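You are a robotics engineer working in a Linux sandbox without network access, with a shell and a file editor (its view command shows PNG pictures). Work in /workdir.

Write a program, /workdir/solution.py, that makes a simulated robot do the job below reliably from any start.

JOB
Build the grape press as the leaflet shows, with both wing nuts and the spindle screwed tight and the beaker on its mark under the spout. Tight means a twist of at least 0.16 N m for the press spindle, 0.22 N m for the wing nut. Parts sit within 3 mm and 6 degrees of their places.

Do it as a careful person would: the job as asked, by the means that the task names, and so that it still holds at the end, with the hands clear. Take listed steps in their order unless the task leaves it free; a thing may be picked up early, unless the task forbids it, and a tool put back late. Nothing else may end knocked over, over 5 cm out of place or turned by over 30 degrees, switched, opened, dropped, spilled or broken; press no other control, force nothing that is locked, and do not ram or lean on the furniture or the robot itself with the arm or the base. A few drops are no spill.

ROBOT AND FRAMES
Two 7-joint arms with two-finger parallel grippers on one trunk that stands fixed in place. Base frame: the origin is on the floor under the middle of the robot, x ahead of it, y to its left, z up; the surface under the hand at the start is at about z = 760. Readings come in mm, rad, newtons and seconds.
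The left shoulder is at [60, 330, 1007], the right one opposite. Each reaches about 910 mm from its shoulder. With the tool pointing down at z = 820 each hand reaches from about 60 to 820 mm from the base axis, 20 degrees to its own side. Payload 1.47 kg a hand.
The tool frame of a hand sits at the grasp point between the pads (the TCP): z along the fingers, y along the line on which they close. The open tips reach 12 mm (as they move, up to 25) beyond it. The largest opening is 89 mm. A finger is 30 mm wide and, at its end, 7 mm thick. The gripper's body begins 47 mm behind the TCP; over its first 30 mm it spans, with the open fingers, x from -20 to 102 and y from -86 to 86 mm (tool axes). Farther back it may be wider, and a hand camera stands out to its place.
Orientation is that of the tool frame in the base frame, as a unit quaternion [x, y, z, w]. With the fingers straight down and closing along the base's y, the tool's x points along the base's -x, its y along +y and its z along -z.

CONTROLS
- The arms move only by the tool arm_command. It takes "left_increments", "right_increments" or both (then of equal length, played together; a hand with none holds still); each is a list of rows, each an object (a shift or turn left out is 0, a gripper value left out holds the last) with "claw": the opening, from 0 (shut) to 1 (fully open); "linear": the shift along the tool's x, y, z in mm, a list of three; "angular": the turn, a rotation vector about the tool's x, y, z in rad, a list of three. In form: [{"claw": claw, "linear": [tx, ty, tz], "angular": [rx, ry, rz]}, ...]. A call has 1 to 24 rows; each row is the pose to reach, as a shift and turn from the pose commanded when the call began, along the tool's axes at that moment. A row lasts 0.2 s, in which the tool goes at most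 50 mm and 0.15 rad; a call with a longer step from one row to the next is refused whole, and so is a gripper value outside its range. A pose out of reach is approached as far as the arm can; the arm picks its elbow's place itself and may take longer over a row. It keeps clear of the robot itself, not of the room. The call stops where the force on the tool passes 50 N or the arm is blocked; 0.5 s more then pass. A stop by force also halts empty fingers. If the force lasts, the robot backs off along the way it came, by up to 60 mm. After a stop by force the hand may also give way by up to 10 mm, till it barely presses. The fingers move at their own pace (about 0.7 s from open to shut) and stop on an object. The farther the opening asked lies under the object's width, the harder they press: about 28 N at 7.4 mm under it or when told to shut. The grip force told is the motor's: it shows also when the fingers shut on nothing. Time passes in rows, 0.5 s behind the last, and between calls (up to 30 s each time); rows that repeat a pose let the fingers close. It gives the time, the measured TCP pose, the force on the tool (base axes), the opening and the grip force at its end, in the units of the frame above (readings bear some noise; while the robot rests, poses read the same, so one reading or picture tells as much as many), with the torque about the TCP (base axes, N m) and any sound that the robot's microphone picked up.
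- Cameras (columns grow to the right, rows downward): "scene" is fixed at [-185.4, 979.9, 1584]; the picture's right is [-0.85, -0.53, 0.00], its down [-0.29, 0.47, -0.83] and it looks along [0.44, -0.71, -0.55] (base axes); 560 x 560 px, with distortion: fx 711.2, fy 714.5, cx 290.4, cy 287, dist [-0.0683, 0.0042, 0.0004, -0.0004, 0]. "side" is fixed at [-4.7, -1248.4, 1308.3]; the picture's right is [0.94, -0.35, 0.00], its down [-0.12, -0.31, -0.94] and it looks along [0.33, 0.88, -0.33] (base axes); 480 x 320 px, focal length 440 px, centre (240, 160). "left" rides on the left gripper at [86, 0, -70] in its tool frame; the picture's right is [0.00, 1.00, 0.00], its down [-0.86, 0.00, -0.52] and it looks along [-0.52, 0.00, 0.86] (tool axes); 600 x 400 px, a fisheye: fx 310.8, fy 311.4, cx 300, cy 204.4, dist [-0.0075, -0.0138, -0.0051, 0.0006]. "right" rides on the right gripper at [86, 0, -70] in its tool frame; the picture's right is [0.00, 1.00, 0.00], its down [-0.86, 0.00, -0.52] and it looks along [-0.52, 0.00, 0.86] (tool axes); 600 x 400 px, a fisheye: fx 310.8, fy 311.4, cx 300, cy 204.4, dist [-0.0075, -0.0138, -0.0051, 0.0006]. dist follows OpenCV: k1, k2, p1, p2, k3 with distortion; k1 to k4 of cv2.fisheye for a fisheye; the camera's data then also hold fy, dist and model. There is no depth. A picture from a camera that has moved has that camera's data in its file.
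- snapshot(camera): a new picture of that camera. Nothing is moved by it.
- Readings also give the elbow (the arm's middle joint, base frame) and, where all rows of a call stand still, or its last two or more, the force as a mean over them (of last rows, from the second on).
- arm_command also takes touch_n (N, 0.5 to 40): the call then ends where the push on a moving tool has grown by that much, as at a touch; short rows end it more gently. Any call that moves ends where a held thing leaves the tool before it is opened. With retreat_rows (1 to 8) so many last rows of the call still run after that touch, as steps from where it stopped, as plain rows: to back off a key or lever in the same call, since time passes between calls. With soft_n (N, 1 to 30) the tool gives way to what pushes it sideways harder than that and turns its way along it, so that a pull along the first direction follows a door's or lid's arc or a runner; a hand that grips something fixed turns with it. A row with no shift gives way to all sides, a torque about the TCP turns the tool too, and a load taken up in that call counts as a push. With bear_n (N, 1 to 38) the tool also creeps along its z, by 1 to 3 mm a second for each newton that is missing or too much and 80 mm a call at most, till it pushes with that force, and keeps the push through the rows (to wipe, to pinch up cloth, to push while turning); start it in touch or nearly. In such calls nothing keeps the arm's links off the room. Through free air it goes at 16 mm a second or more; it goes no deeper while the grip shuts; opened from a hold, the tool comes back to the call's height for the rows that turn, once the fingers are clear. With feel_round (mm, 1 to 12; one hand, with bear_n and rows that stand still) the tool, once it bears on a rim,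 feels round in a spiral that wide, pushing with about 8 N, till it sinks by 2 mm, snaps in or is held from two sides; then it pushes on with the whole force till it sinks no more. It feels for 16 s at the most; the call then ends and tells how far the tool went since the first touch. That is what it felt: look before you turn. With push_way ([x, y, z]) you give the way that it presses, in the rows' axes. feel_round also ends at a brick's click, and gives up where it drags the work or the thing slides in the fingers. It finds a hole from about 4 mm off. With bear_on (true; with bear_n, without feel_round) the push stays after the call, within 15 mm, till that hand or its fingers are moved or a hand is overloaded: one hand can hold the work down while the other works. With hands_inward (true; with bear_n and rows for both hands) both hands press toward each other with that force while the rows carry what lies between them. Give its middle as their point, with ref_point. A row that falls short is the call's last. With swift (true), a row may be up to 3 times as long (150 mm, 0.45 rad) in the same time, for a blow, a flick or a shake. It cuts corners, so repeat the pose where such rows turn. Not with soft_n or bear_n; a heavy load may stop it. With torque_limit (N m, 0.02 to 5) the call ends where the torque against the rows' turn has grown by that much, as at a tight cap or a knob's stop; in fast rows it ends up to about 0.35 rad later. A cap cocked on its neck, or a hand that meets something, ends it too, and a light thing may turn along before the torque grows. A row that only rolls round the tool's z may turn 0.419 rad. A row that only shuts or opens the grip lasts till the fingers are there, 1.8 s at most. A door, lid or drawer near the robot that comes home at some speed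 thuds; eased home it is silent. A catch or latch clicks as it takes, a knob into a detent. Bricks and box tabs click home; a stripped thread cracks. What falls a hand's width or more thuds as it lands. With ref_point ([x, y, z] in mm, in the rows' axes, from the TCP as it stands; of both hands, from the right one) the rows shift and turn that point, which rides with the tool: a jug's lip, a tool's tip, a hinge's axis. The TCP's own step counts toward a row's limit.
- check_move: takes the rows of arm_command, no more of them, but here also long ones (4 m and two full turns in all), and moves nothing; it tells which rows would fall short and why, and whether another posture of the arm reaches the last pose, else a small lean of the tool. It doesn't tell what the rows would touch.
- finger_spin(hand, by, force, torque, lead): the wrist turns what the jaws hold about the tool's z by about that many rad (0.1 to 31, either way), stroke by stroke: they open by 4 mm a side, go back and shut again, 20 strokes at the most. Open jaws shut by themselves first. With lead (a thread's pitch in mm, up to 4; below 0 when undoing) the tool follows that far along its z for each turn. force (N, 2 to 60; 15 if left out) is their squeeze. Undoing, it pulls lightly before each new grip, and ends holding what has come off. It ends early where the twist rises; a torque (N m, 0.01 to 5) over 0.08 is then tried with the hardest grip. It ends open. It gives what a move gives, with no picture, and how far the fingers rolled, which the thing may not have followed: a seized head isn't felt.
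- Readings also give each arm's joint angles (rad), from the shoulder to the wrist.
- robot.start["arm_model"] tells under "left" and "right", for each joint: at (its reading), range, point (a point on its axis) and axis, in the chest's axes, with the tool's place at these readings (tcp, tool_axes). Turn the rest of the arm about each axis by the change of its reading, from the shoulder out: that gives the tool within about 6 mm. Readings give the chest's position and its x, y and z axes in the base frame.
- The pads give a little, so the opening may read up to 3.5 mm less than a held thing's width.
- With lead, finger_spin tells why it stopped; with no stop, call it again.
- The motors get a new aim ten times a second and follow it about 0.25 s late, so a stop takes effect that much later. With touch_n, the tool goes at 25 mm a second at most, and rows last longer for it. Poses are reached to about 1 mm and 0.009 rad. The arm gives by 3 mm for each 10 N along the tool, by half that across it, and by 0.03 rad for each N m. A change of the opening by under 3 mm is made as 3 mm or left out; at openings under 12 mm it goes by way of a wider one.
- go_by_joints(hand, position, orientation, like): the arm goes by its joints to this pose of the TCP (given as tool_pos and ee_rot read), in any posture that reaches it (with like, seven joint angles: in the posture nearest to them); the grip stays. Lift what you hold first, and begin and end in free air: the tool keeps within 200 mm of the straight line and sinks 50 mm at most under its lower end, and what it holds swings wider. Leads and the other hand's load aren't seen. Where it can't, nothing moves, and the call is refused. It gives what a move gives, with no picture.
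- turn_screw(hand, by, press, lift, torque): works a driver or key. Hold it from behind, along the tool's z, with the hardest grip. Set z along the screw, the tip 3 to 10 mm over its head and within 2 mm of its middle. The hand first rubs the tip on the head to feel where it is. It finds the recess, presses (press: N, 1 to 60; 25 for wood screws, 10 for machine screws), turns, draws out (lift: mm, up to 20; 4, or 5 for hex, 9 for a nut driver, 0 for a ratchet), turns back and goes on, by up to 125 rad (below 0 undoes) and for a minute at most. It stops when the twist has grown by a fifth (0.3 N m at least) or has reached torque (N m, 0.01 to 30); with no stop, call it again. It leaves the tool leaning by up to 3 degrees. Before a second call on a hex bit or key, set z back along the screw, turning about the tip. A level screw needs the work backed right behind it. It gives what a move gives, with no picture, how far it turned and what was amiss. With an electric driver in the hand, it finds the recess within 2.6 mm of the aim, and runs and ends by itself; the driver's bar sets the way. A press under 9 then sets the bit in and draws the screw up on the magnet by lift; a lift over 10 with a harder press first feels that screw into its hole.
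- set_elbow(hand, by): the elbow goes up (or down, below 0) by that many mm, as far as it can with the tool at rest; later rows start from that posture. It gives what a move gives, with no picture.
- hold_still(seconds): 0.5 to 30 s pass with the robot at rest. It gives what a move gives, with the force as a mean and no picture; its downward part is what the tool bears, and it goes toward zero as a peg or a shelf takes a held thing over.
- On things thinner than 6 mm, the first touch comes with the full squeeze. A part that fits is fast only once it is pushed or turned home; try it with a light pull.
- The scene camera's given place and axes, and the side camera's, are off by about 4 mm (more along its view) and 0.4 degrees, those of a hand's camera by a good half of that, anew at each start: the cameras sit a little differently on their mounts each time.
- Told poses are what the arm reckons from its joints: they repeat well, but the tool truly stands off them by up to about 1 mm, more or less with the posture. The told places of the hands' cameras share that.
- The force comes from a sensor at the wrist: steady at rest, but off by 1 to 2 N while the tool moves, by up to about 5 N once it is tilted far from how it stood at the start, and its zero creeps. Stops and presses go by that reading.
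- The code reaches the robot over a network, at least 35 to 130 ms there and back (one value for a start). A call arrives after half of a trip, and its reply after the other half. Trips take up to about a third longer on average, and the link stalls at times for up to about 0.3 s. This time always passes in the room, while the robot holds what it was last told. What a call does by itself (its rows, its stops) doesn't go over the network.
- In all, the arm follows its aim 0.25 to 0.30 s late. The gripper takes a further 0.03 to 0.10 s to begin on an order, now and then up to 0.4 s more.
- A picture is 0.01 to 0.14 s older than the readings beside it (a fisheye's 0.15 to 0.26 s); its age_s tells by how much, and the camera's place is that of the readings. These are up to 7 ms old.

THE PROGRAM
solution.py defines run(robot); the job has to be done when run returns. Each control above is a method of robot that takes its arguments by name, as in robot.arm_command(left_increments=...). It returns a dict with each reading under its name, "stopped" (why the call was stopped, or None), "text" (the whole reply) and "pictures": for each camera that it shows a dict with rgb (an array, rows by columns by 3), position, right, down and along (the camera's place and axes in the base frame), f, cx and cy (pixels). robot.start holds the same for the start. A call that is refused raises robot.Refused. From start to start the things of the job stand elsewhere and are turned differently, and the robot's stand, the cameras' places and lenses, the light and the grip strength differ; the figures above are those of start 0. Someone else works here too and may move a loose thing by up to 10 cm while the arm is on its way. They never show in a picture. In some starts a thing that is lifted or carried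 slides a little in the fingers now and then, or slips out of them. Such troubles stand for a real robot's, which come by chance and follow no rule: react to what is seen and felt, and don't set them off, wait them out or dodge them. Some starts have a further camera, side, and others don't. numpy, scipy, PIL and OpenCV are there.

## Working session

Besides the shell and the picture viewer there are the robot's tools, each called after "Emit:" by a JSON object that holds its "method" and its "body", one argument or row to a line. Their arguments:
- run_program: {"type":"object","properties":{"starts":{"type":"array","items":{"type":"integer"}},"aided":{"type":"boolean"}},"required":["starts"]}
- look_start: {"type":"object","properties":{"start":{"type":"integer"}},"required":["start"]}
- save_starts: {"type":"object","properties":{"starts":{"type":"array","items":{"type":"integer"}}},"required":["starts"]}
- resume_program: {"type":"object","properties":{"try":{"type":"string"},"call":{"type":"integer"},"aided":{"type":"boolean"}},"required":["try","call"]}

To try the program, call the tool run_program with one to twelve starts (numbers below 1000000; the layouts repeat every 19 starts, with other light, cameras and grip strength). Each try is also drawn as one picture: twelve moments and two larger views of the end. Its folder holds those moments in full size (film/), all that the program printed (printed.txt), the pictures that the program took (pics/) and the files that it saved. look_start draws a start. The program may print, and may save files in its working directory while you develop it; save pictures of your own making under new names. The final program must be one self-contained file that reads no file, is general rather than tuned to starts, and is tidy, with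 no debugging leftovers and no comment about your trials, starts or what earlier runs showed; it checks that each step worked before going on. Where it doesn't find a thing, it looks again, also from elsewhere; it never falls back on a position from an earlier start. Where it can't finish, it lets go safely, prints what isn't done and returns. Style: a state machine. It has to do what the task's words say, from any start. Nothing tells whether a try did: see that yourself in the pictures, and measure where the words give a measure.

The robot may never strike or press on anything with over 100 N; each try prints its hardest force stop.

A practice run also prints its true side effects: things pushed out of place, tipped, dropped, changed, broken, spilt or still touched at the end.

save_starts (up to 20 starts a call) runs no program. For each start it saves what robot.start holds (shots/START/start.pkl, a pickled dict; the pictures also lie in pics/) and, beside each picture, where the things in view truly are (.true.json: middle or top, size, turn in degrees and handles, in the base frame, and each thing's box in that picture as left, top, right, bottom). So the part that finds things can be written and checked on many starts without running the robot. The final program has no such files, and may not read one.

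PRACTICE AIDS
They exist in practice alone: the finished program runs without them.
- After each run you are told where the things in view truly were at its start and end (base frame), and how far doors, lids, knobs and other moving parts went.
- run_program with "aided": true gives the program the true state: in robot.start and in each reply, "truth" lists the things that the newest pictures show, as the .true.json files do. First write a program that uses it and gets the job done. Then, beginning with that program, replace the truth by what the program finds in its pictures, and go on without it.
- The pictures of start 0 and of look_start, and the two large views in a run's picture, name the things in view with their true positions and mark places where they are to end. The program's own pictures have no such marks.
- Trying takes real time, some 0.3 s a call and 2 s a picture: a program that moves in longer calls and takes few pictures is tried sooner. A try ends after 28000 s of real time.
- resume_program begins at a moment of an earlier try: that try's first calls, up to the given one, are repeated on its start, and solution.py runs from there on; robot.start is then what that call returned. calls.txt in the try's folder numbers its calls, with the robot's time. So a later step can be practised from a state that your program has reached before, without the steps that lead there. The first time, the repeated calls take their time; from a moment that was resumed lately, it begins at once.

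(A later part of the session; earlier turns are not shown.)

View /workdir/pics/m_right_0.png

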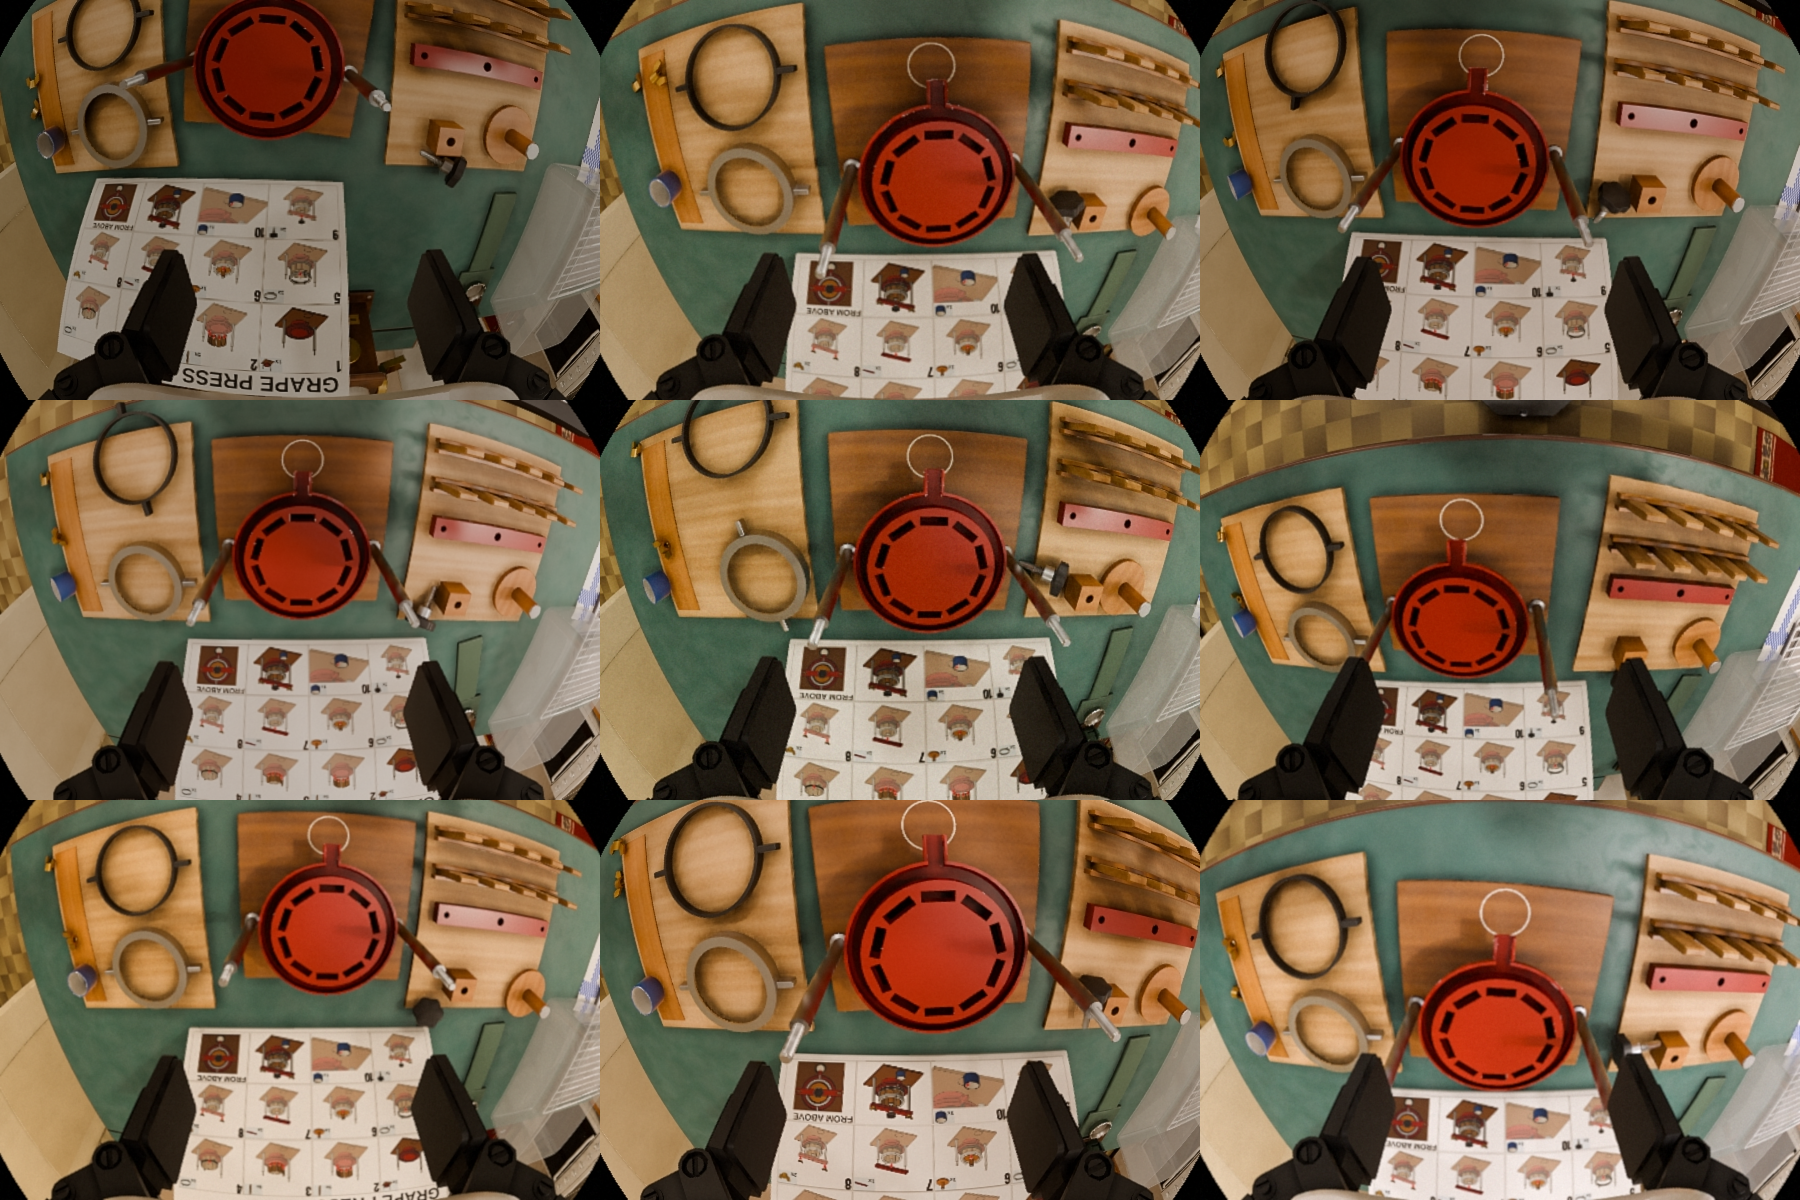

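View /workdir/pics/m_scene_0.png

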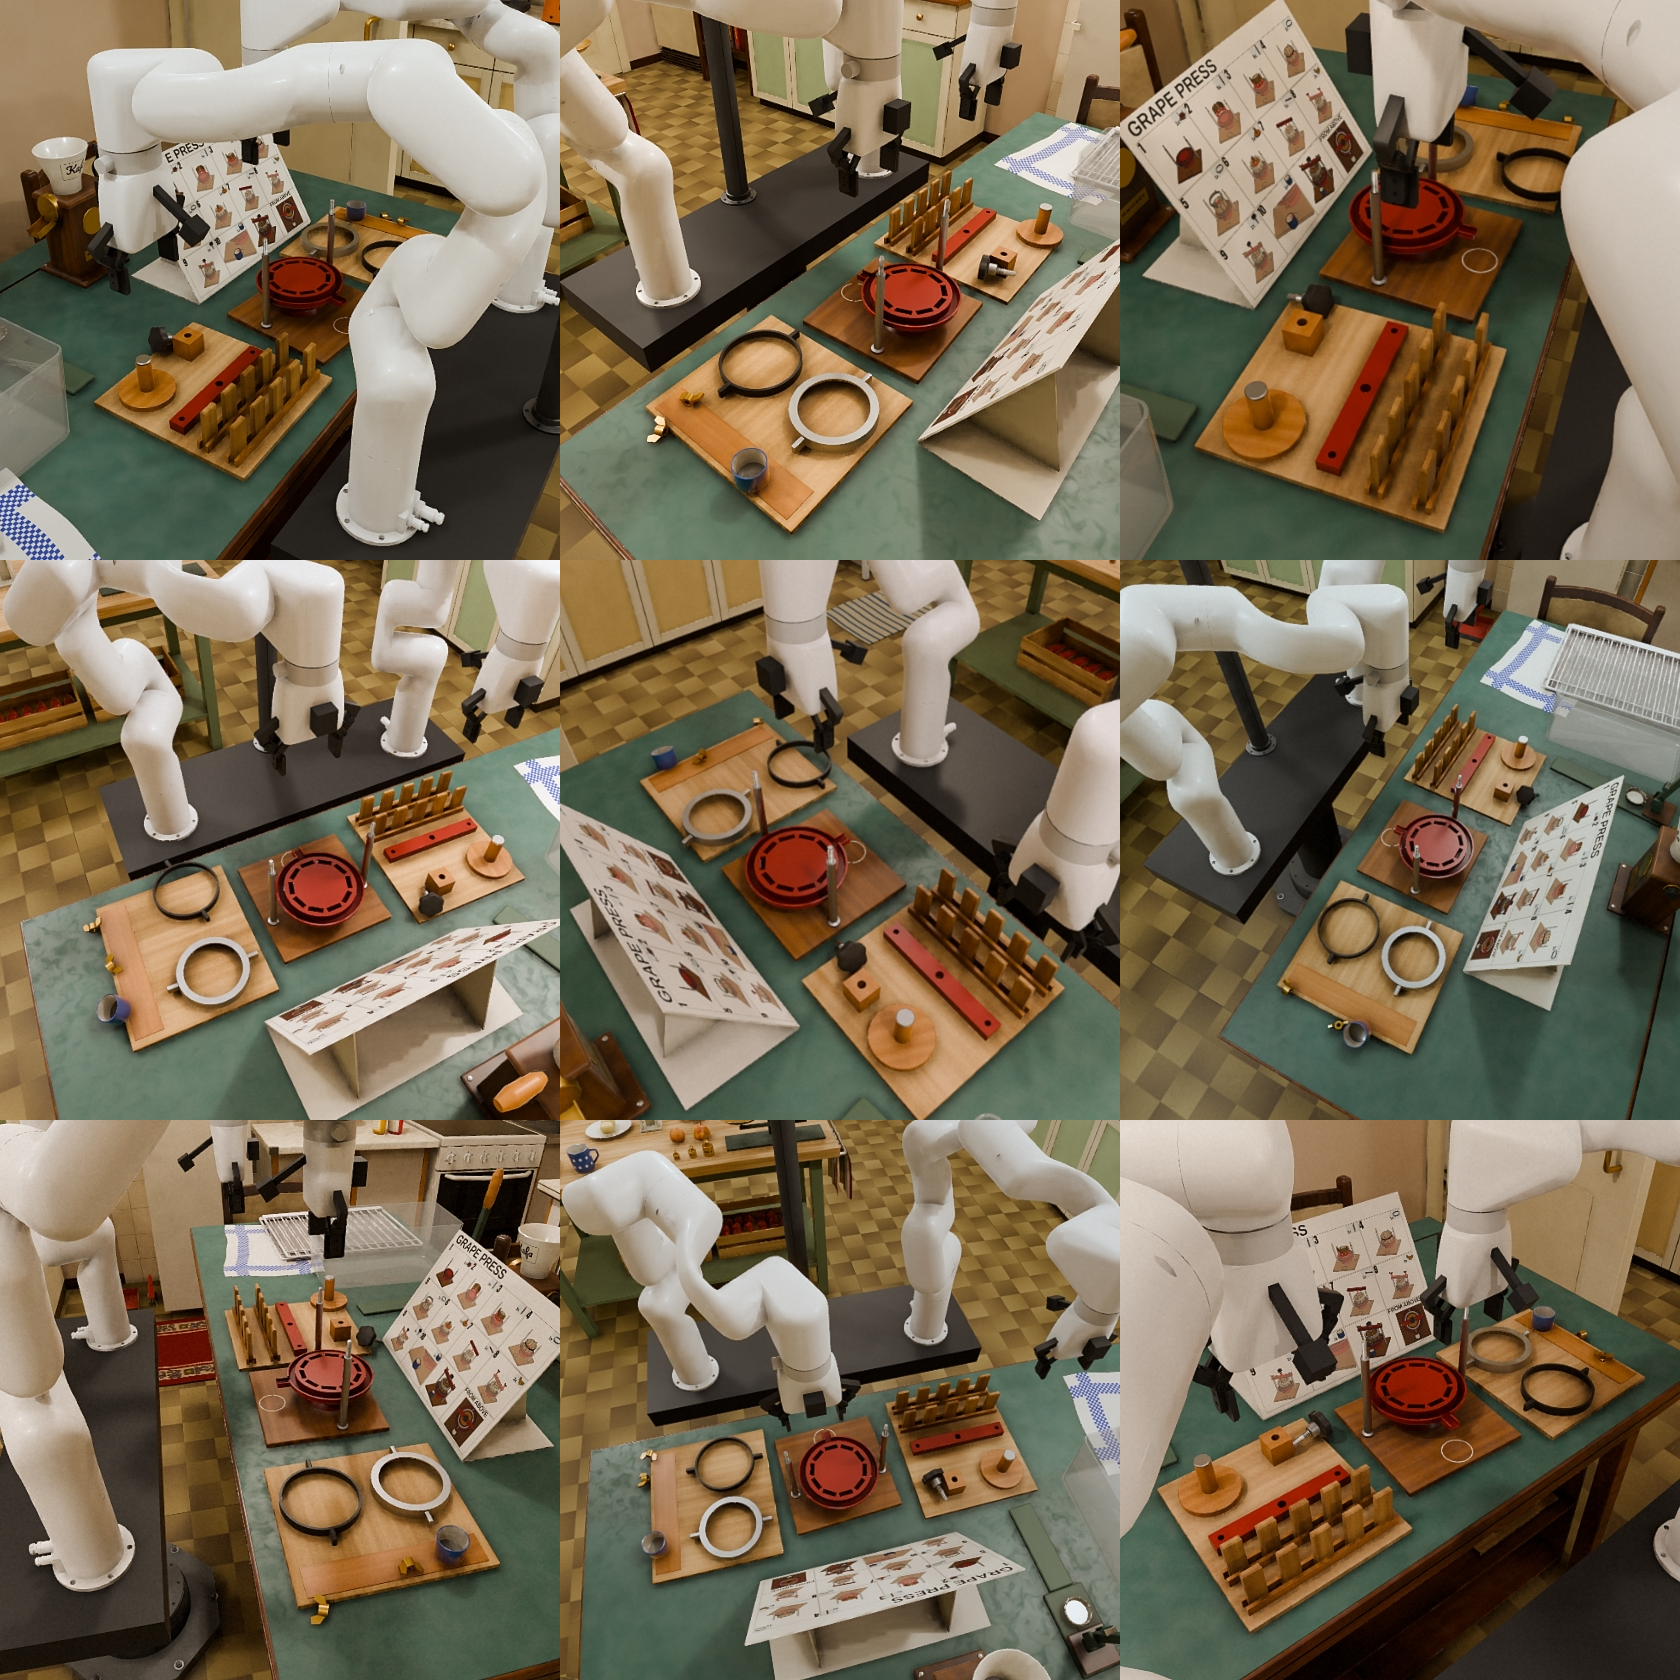

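```bash
cd /workdir; mkdir -p dev; cat > dev/lib0.py <<'E'
import numpy as np, cv2, pickle, math
from scipy.spatial.transform import Rotation as Rot

def Rdown(yaw=0.0, pitch=0.0):
    """tool pointing down, turned by yaw about base z; pitch about tool y"""
    R0=np.diag([-1.,1,-1])
    return Rot.from_euler('z',yaw).as_matrix()@R0@Rot.from_euler('y',pitch).as_matrix()

class Arm:
    def __init__(s,robot,hand):
        s.r=robot; s.h=hand; s.upd(robot.start)
    def upd(s,rep):
        s.rep=rep
        s.p=np.array(rep[s.h+'_tool_pos'],float); s.R=Rot.from_quat(rep[s.h+'_ee_rot']).as_matrix()
    def move(s,p,R=None,claw=None,step=45.,astep=0.14,**kw):
        R=s.R if R is None else R
        p=np.array(p,float)
        for it in range(6):
            d=s.R.T@(p-s.p); rv=Rot.from_matrix(s.R.T@R).as_rotvec()
            n=int(max(1,math.ceil(np.linalg.norm(d)/step),math.ceil(np.linalg.norm(rv)/astep)))
            rows=[]
            for i in range(1,min(n,24)+1):
                r={'linear':list(map(float,d*i/n)),'angular':list(map(float,rv*i/n))}
                if claw is not None: r['claw']=claw
                rows.append(r)
            rep=s.r.arm_command(**{s.h+'_increments':rows},**kw)
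            s.upd(rep)
            if n<=24 or rep['stopped']: break
        return rep
E
cat > dev/e1.py <<'E'
def run(robot):
    R=Arm(robot,'right'); L=Arm(robot,'left')
    out=[]
    def snap(a,tag):
        rep=robot.snapshot(camera=a.h)
        out.append((tag,rep['pictures'][a.h]))
        print(tag,a.p,rep['text'][:300] if len(out)==1 else '')
    rep=R.move([480,-100,1100],Rdown(0,-0.5)); print(rep['text']); print(rep.keys(), rep['pictures'].keys())
    snap(R,'leaf0')
    for y in (-180,-100,-20):
        for x,z in ((540,1010),(580,1070)):
            rep=R.move([x,y,z],Rdown(0,-0.3)); print(rep['stopped']); snap(R,f'leaf{y}_{z}')
    R.move([450,-100,1100],Rdown(0,0))
    R.move([400,-400,1000],Rdown(0,0)); snap(R,'b0')
    R.move([380,-430,900],Rdown(0,0)); snap(R,'b1')
    R.move([300,-430,860],Rdown(0,0)); snap(R,'b2')
    R.move([400,-400,1050],Rdown(0,0))
    L.move([450,220,960],Rdown(0,0)); snap(L,'l0')
    L.move([490,200,900],Rdown(0,0)); snap(L,'l1')
    L.move([320,250,940],Rdown(0,0)); snap(L,'l2')
    pickle.dump(out,open('e1.pkl','wb'))
E
cat dev/lib0.py dev/e1.py > solution.py
```

```text
(no output)
```

Emit:
{"method": "run_program", "body": {
  "starts": [0],
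  "aided": true
}}

```text
start 0: the program ran to its end; ended at 25 s after 28 calls; force stops 0; side effects: none; picture: runs/002_start0/film.png
truly, at the start (base frame, mm): grape press base middle [384.0, -22.0, 862.0], turned -97.0 degrees; oak stave middle [278.0, 374.0, 808.0], turned -90.0 degrees; oak stave middle [278.0, 322.0, 808.0], turned -90.0 degrees; oak stave middle [278.0, 270.0, 808.0], turned -90.0 degrees; oak stave middle [278.0, 218.0, 808.0], turned -90.0 degrees; oak stave middle [278.0, 166.0, 808.0], turned -90.0 degrees; oak stave middle [333.0, 374.0, 808.0], turned -90.0 degrees; oak stave middle [333.0, 322.0, 808.0], turned -90.0 degrees; oak stave middle [333.0, 270.0, 808.0], turned -90.0 degrees; oak stave middle [333.0, 218.0, 808.0], turned -90.0 degrees; oak stave middle [333.0, 166.0, 808.0], turned -90.0 degrees; pressing plunger middle [493.0, 340.0, 808.0], turned -90.0 degrees; press yoke middle [393.0, 270.0, 779.0], turned -90.0 degrees; lower hoop middle [325.0, -272.0, 778.0], turned -90.0 degrees; top ring middle [481.0, -272.0, 779.0], turned -90.0 degrees; juice beaker middle [488.0, -411.0, 790.0], turned -90.0 degrees
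truly, at the end (base frame, mm): grape press base middle [384.0, -22.0, 862.0], turned -97.0 degrees; oak stave middle [278.0, 374.0, 808.0], turned -90.0 degrees; oak stave middle [278.0, 322.0, 808.0], turned -90.0 degrees; oak stave middle [278.0, 270.0, 808.0], turned -90.0 degrees; oak stave middle [278.0, 218.0, 808.0], turned -90.0 degrees; oak stave middle [278.0, 166.0, 808.0], turned -90.0 degrees; oak stave middle [333.0, 374.0, 808.0], turned -90.0 degrees; oak stave middle [333.0, 322.0, 808.0], turned -90.0 degrees; oak stave middle [333.0, 270.0, 808.0], turned -90.0 degrees; oak stave middle [333.0, 218.0, 808.0], turned -90.0 degrees; oak stave middle [333.0, 166.0, 808.0], turned -90.0 degrees; pressing plunger middle [493.0, 340.0, 808.0], turned -90.0 degrees; press yoke middle [393.0, 270.0, 779.0], turned -90.0 degrees; lower hoop middle [325.0, -272.0, 778.0], turned -90.0 degrees; top ring middle [481.0, -272.0, 779.0], turned -90.0 degrees; juice beaker middle [488.0, -411.0, 790.0], turned -90.0 degrees
time: 1.4
left_tool_pos: [400.0, 400.5, 1086.0]
left_ee_rot: [0.0, 1.0, -0.001, 0.0]
left_force: [-0.1, 0.0, 0.0]
left_moment: [0.0, -0.01, 0.01]
left_finger_gap: 88.9
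left_finger_force: 0.0
left_joint angles: [-0.616, -0.469, 0.312, 2.122, 0.141, 1.47, 2.793]
left_elbow: [-2.9, 266.0, 1291.0]
right_tool_pos: [479.4, -99.9, 1099.4]
right_ee_rot: [-0.001, 0.969, -0.001, 0.247]
right_force: [0.2, -0.2, 0.9]
right_moment: [0.0, 0.04, 0.01]
right_finger_gap: 88.9
right_finger_force: 0.0
right_joint angles: [0.543, -0.319, 0.059, 2.145, -0.325, 0.92, -2.396]
right_elbow: [22.0, -349.0, 1301.9]
right joints allow a turn about the tool's z of: [6.283, -0.698]
chest position: [-0.0, 0.1, 1006.9]
chest axes: [[1.0, 0.0, 0.0], [0.0, 1.0, 0.0], [0.0, 0.0, 1.0]]
dict_keys(['stopped', 'text', 'time', 'left_tool_pos', 'left_ee_rot', 'left_force', 'left_moment', 'left_finger_gap', 'left_finger_force', 'left_joint angles', 'left_elbow', 'right_tool_pos', 'right_ee_rot', 'right_force', 'right_moment', 'right_finger_gap', 'right_finger_force', 'right_joint angles', 'right_elbow', "right joints allow a turn about the tool's z of", 'chest position', 'chest axes', 'truth', 'pictures']) dict_keys([])
leaf0 [ 479.4  -99.9 1099.4] taken
None
leaf-180_1010 [ 540.9 -180.4 1011.3] 
None
leaf-180_1070 [ 579.5 -179.7 1069.2] 
None
leaf-100_1010 [ 540.3 -100.2 1009.8] 
None
leaf-100_1070 [ 580.2  -99.9 1069.4] 
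None
leaf-20_1010 [ 539.6  -20.1 1010.3] 
None
leaf-20_1070 [ 580.2  -19.9 1070.6] 
b0 [ 399.3 -399.3 1001.6] 
b1 [ 379.9 -431.1  898.6] 
b2 [ 299.8 -428.9  859.8] 
l0 [449.6 219.8 959.6] 
l1 [491.  200.5 900.9] 
l2 [319.8 249.7 939.7]
```

```bash
cd /workdir; ls -R runs/002_start0 | head -60; cat runs/002_start0/calls.txt | head -10; python3 -c "
import cv2,numpy as np,pickle,glob
f=glob.glob('runs/002_start0/**/e1.pkl',recursive=True)+glob.glob('e1.pkl');print(f)
o=pickle.load(open(f[0],'rb'))
ims=[cv2.cvtColor(p['rgb'],cv2.COLOR_RGB2BGR) for t,p in o]
cv2.imwrite('pics/a.png',np.vstack([np.hstack([cv2.rotate(x,cv2.ROTATE_180) for x in ims[1:7][i::2]]) for i in (0,1)]))
cv2.imwrite('pics/b.png',np.vstack([np.hstack(ims[7:10]),np.hstack(ims[10:13])]))
"
```

```text
runs/002_start0:
calls.txt
e1.pkl
film
film.png
pics
printed.txt
solution.py

runs/002_start0/film:
00_0s.png
01_0s.png
02_6s.png
03_6s.png
04_12s.png
05_12s.png
06_17s.png
07_17s.png
08_23s.png
09_23s.png
10_25s.png
11_25s.png

runs/002_start0/pics:
000_left.json
000_left.png
000_right.json
000_right.png
000_scene.json
000_scene.png
000_side.json
000_side.png
002_right.json
002_right.png
004_right.json
004_right.png
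006_right.json
006_right.png
009_right.json
009_right.png
011_right.json
011_right.png
013_right.json
013_right.png
015_right.json
015_right.png
019_right.json
019_right.png
022_right.json
022_right.png
024_right.json
024_right.png
027_left.json
027_left.png
030_left.json
030_left.png
032_left.json
032_left.png
1 1.4 s arm_command
2 1.6 s snapshot
3 2.8 s arm_command
4 3.0 s snapshot
5 4.0 s arm_command
6 4.1 s snapshot
7 5.6 s arm_command
8 5.7 s snapshot
9 6.8 s arm_command
10 6.9 s snapshot
['runs/002_start0/e1.pkl']
```

View /workdir/pics/a.png

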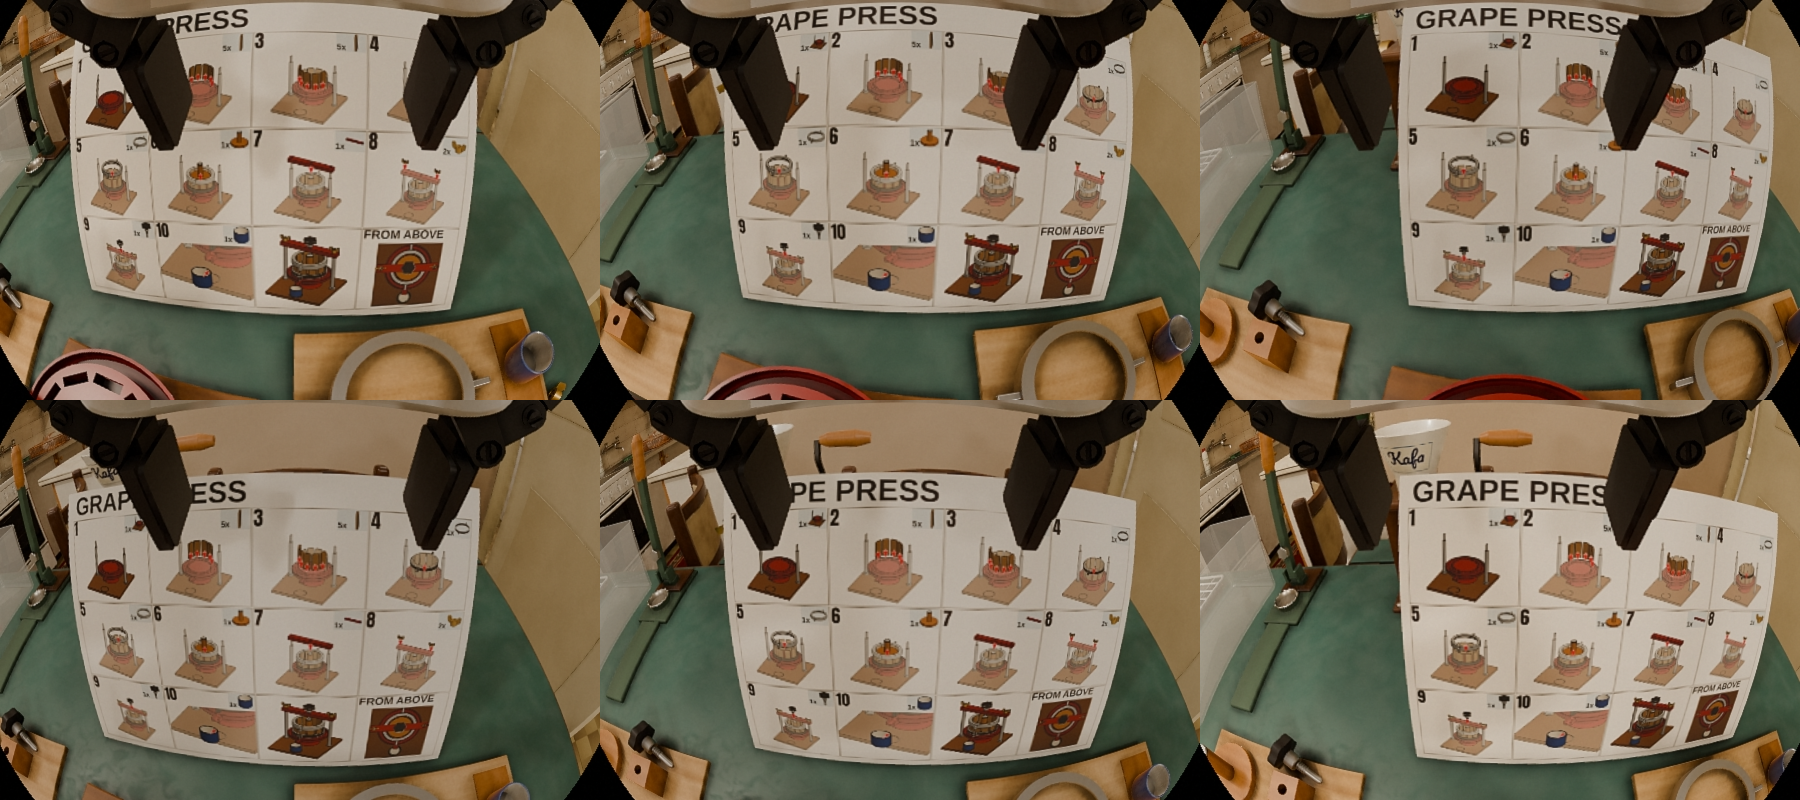

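View /workdir/pics/b.png

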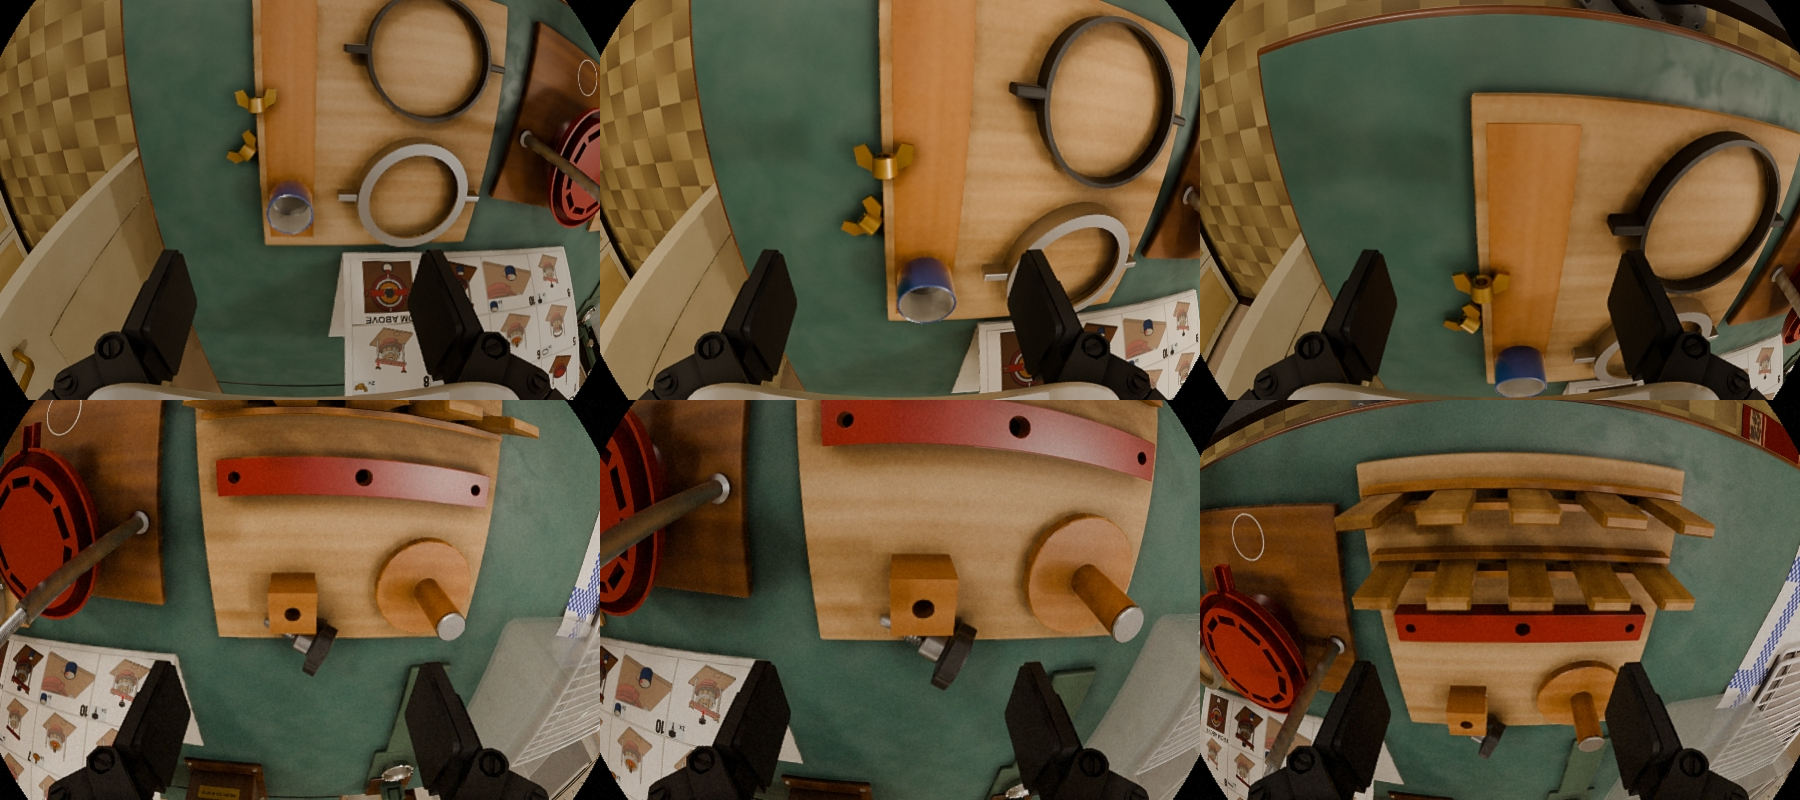

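View /workdir/runs/002_start0/film.png

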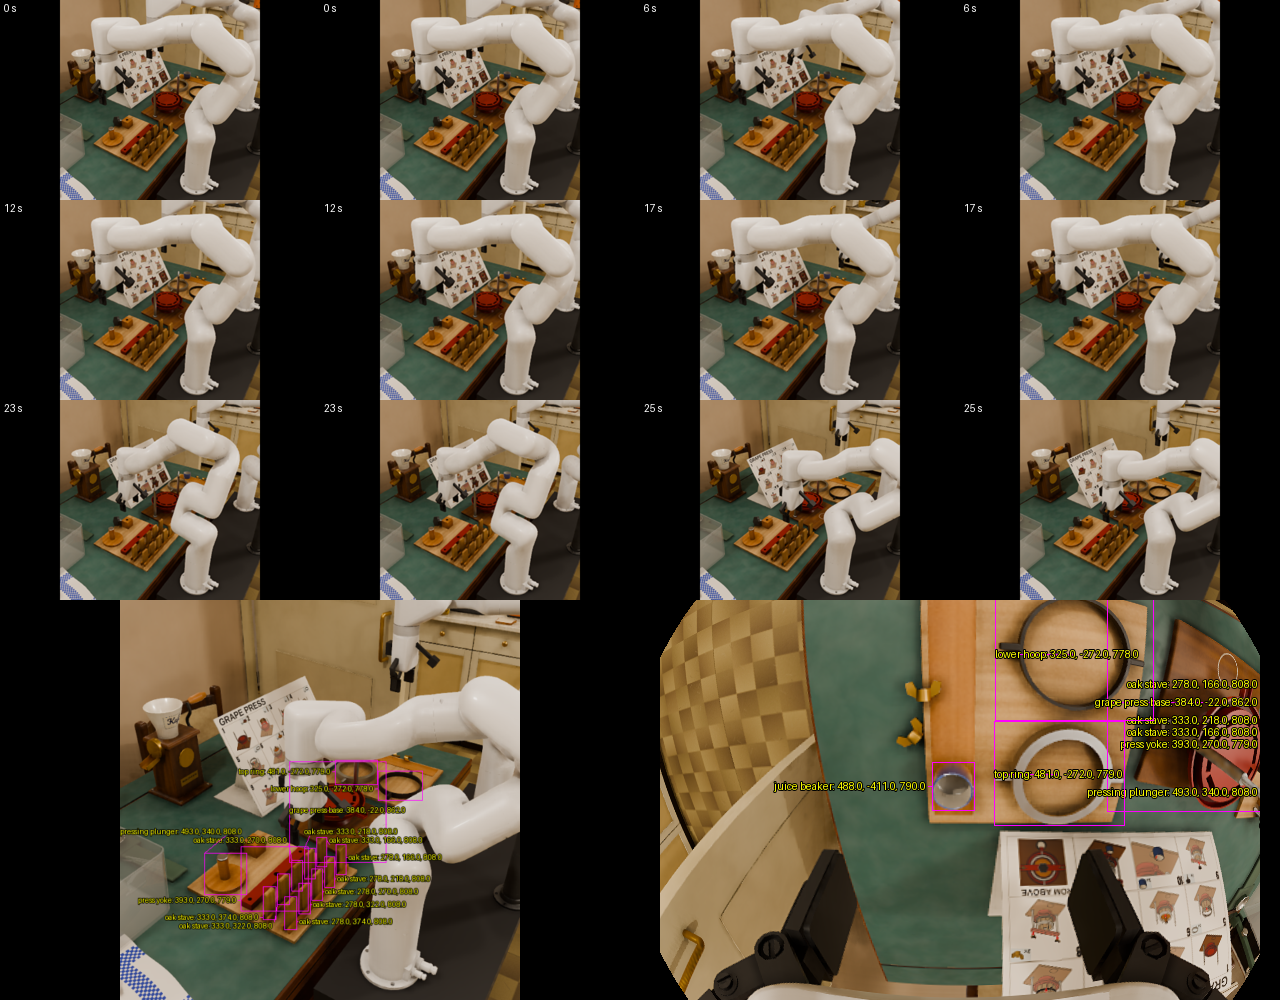

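```bash
cd /workdir; cat > dev/cam.py <<'E'
import numpy as np, cv2, json, pickle
class Cam:
    def __init__(s,p):
        s.p=np.array(p['position'],float)
        M=np.array([p['right'],p['down'],p['along']],float)
        U,_,V=np.linalg.svd(M); s.M=U@V
        s.fx=p['f']; s.fy=p.get('fy',p['f']); s.cx=p['cx']; s.cy=p['cy']
        s.d=np.array(p.get('dist',[0,0,0,0,0]),float); s.model=p.get('model','radial')
        s.rgb=p.get('rgb')
    def proj(s,X):
        X=np.asarray(X,float); c=(X-s.p)@s.M.T
        if s.model=='fisheye':
            r=np.hypot(c[...,0],c[...,1])+1e-9; t=np.arctan2(r,c[...,2]); t2=t*t; k=s.d
            td=t*(1+t2*(k[0]+t2*(k[1]+t2*(k[2]+t2*k[3]))))
            x=c[...,0]*td/r; y=c[...,1]*td/r
        else:
            a=c[...,0]/c[...,2]; b=c[...,1]/c[...,2]; r2=a*a+b*b; k=s.d
            g=1+r2*(k[0]+r2*(k[1]+r2*k[4]))
            x=a*g+2*k[2]*a*b+k[3]*(r2+2*a*a); y=b*g+k[2]*(r2+2*b*b)+2*k[3]*a*b
        return np.stack([s.fx*x+s.cx,s.fy*y+s.cy],-1)
    def ray(s,uv):
        uv=np.asarray(uv,float); x=(uv[...,0]-s.cx)/s.fx; y=(uv[...,1]-s.cy)/s.fy; k=s.d
        if s.model=='fisheye':
            td=np.hypot(x,y)+1e-12; t=td.copy()
            for _ in range(10):
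                t2=t*t; t=td/(1+t2*(k[0]+t2*(k[1]+t2*(k[2]+t2*k[3]))))
            c=np.stack([np.sin(t)*x/td,np.sin(t)*y/td,np.cos(t)],-1)
        else:
            a,b=x.copy(),y.copy()
            for _ in range(10):
                r2=a*a+b*b; g=1+r2*(k[0]+r2*(k[1]+r2*k[4]))
                a=(x-2*k[2]*a*b-k[3]*(r2+2*a*a))/g; b=(y-k[2]*(r2+2*b*b)-2*k[3]*a*b)/g
            c=np.stack([a,b,np.ones_like(a)],-1); c/=np.linalg.norm(c,axis=-1,keepdims=True)
        return c@s.M
    def onz(s,uv,z):
        d=s.ray(uv); return s.p+d*((z-s.p[2])/d[...,2])[...,None]
    def plane(s,o,ex,ey,w,h,res):
        g=np.stack(np.meshgrid(np.arange(w),np.arange(h)),-1)*res
        X=np.array(o)+g[...,:1]*np.array(ex)+g[...,1:]*np.array(ey)
        uv=s.proj(X).astype(np.float32)
        return cv2.remap(s.rgb,uv[...,0],uv[...,1],cv2.INTER_CUBIC)
def tri(obs):
    A=np.zeros((3,3));b=np.zeros(3)
    for c,uv in obs:
        d=c.ray(np.array(uv,float)); P=np.eye(3)-np.outer(d,d); A+=P;b+=P@c.p
    X=np.linalg.solve(A,b)
    return X,[np.round(c.proj(X)-uv,1).tolist() for c,uv in obs]
def load(path):
    p=json.load(open(path.replace('.png','.json'))); p['rgb']=cv2.cvtColor(cv2.imread(path),cv2.COLOR_BGR2RGB); return Cam(p)
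def save(path,rgb): cv2.imwrite(path,cv2.cvtColor(np.ascontiguousarray(rgb),cv2.COLOR_RGB2BGR))
E
python3 -c "
import sys; sys.path.insert(0,'dev')
from cam import *
o=pickle.load(open('runs/002_start0/e1.pkl','rb'))
C=[Cam(p) for t,p in o]
def u(x,y): return (599-x%600,399-y%400)
print(tri([(C[1],u(91,289)),(C[3],u(743,299)),(C[5],u(1409,305)),(C[2],u(105,737)),(C[6],u(1417,757))]))
print(tri([(C[1],u(450,308)),(C[3],u(1104,300)),(C[5],u(1745,291)),(C[2],u(438,758)),(C[6],u(1737,736))]))
print(tri([(C[2],u(69,493)),(C[4],u(723,485)),(C[6],u(1399,477))]))
print(tri([(C[2],u(480,488)),(C[4],u(1135,501)),(C[6],u(1777,513))]))
"
python3 -c "
import cv2,numpy as np
ims=[cv2.imread(f'shots/{s}/pics/000_scene.png') for s in range(9,19)]
while len(ims)<12: ims.append(np.zeros_like(ims[0]))
cv2.imwrite('pics/a.png',np.vstack([np.hstack(ims[i:i+4]) for i in (0,4,8)]))
"
```

```text
(array([589.03268976,  77.22563797, 759.24239327]), [[-0.2, -0.6], [-0.2, 0.7], [-0.2, 0.4], [0.2, -0.0], [0.4, -0.3]])
(array([ 574.06948862, -343.46472787,  765.66905058]), [[0.5, -0.2], [-1.0, 1.1], [-2.4, 0.5], [-0.7, -0.4], [3.4, -0.8]])
(array([ 740.57233513,   73.15854613, 1022.09002087]), [[0.3, -1.0], [-0.6, 0.2], [0.3, 0.9]])
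(array([ 726.34875393, -349.30860796, 1022.96186873]), [[0.1, -0.0], [-0.3, -0.2], [0.1, 0.2]])
```

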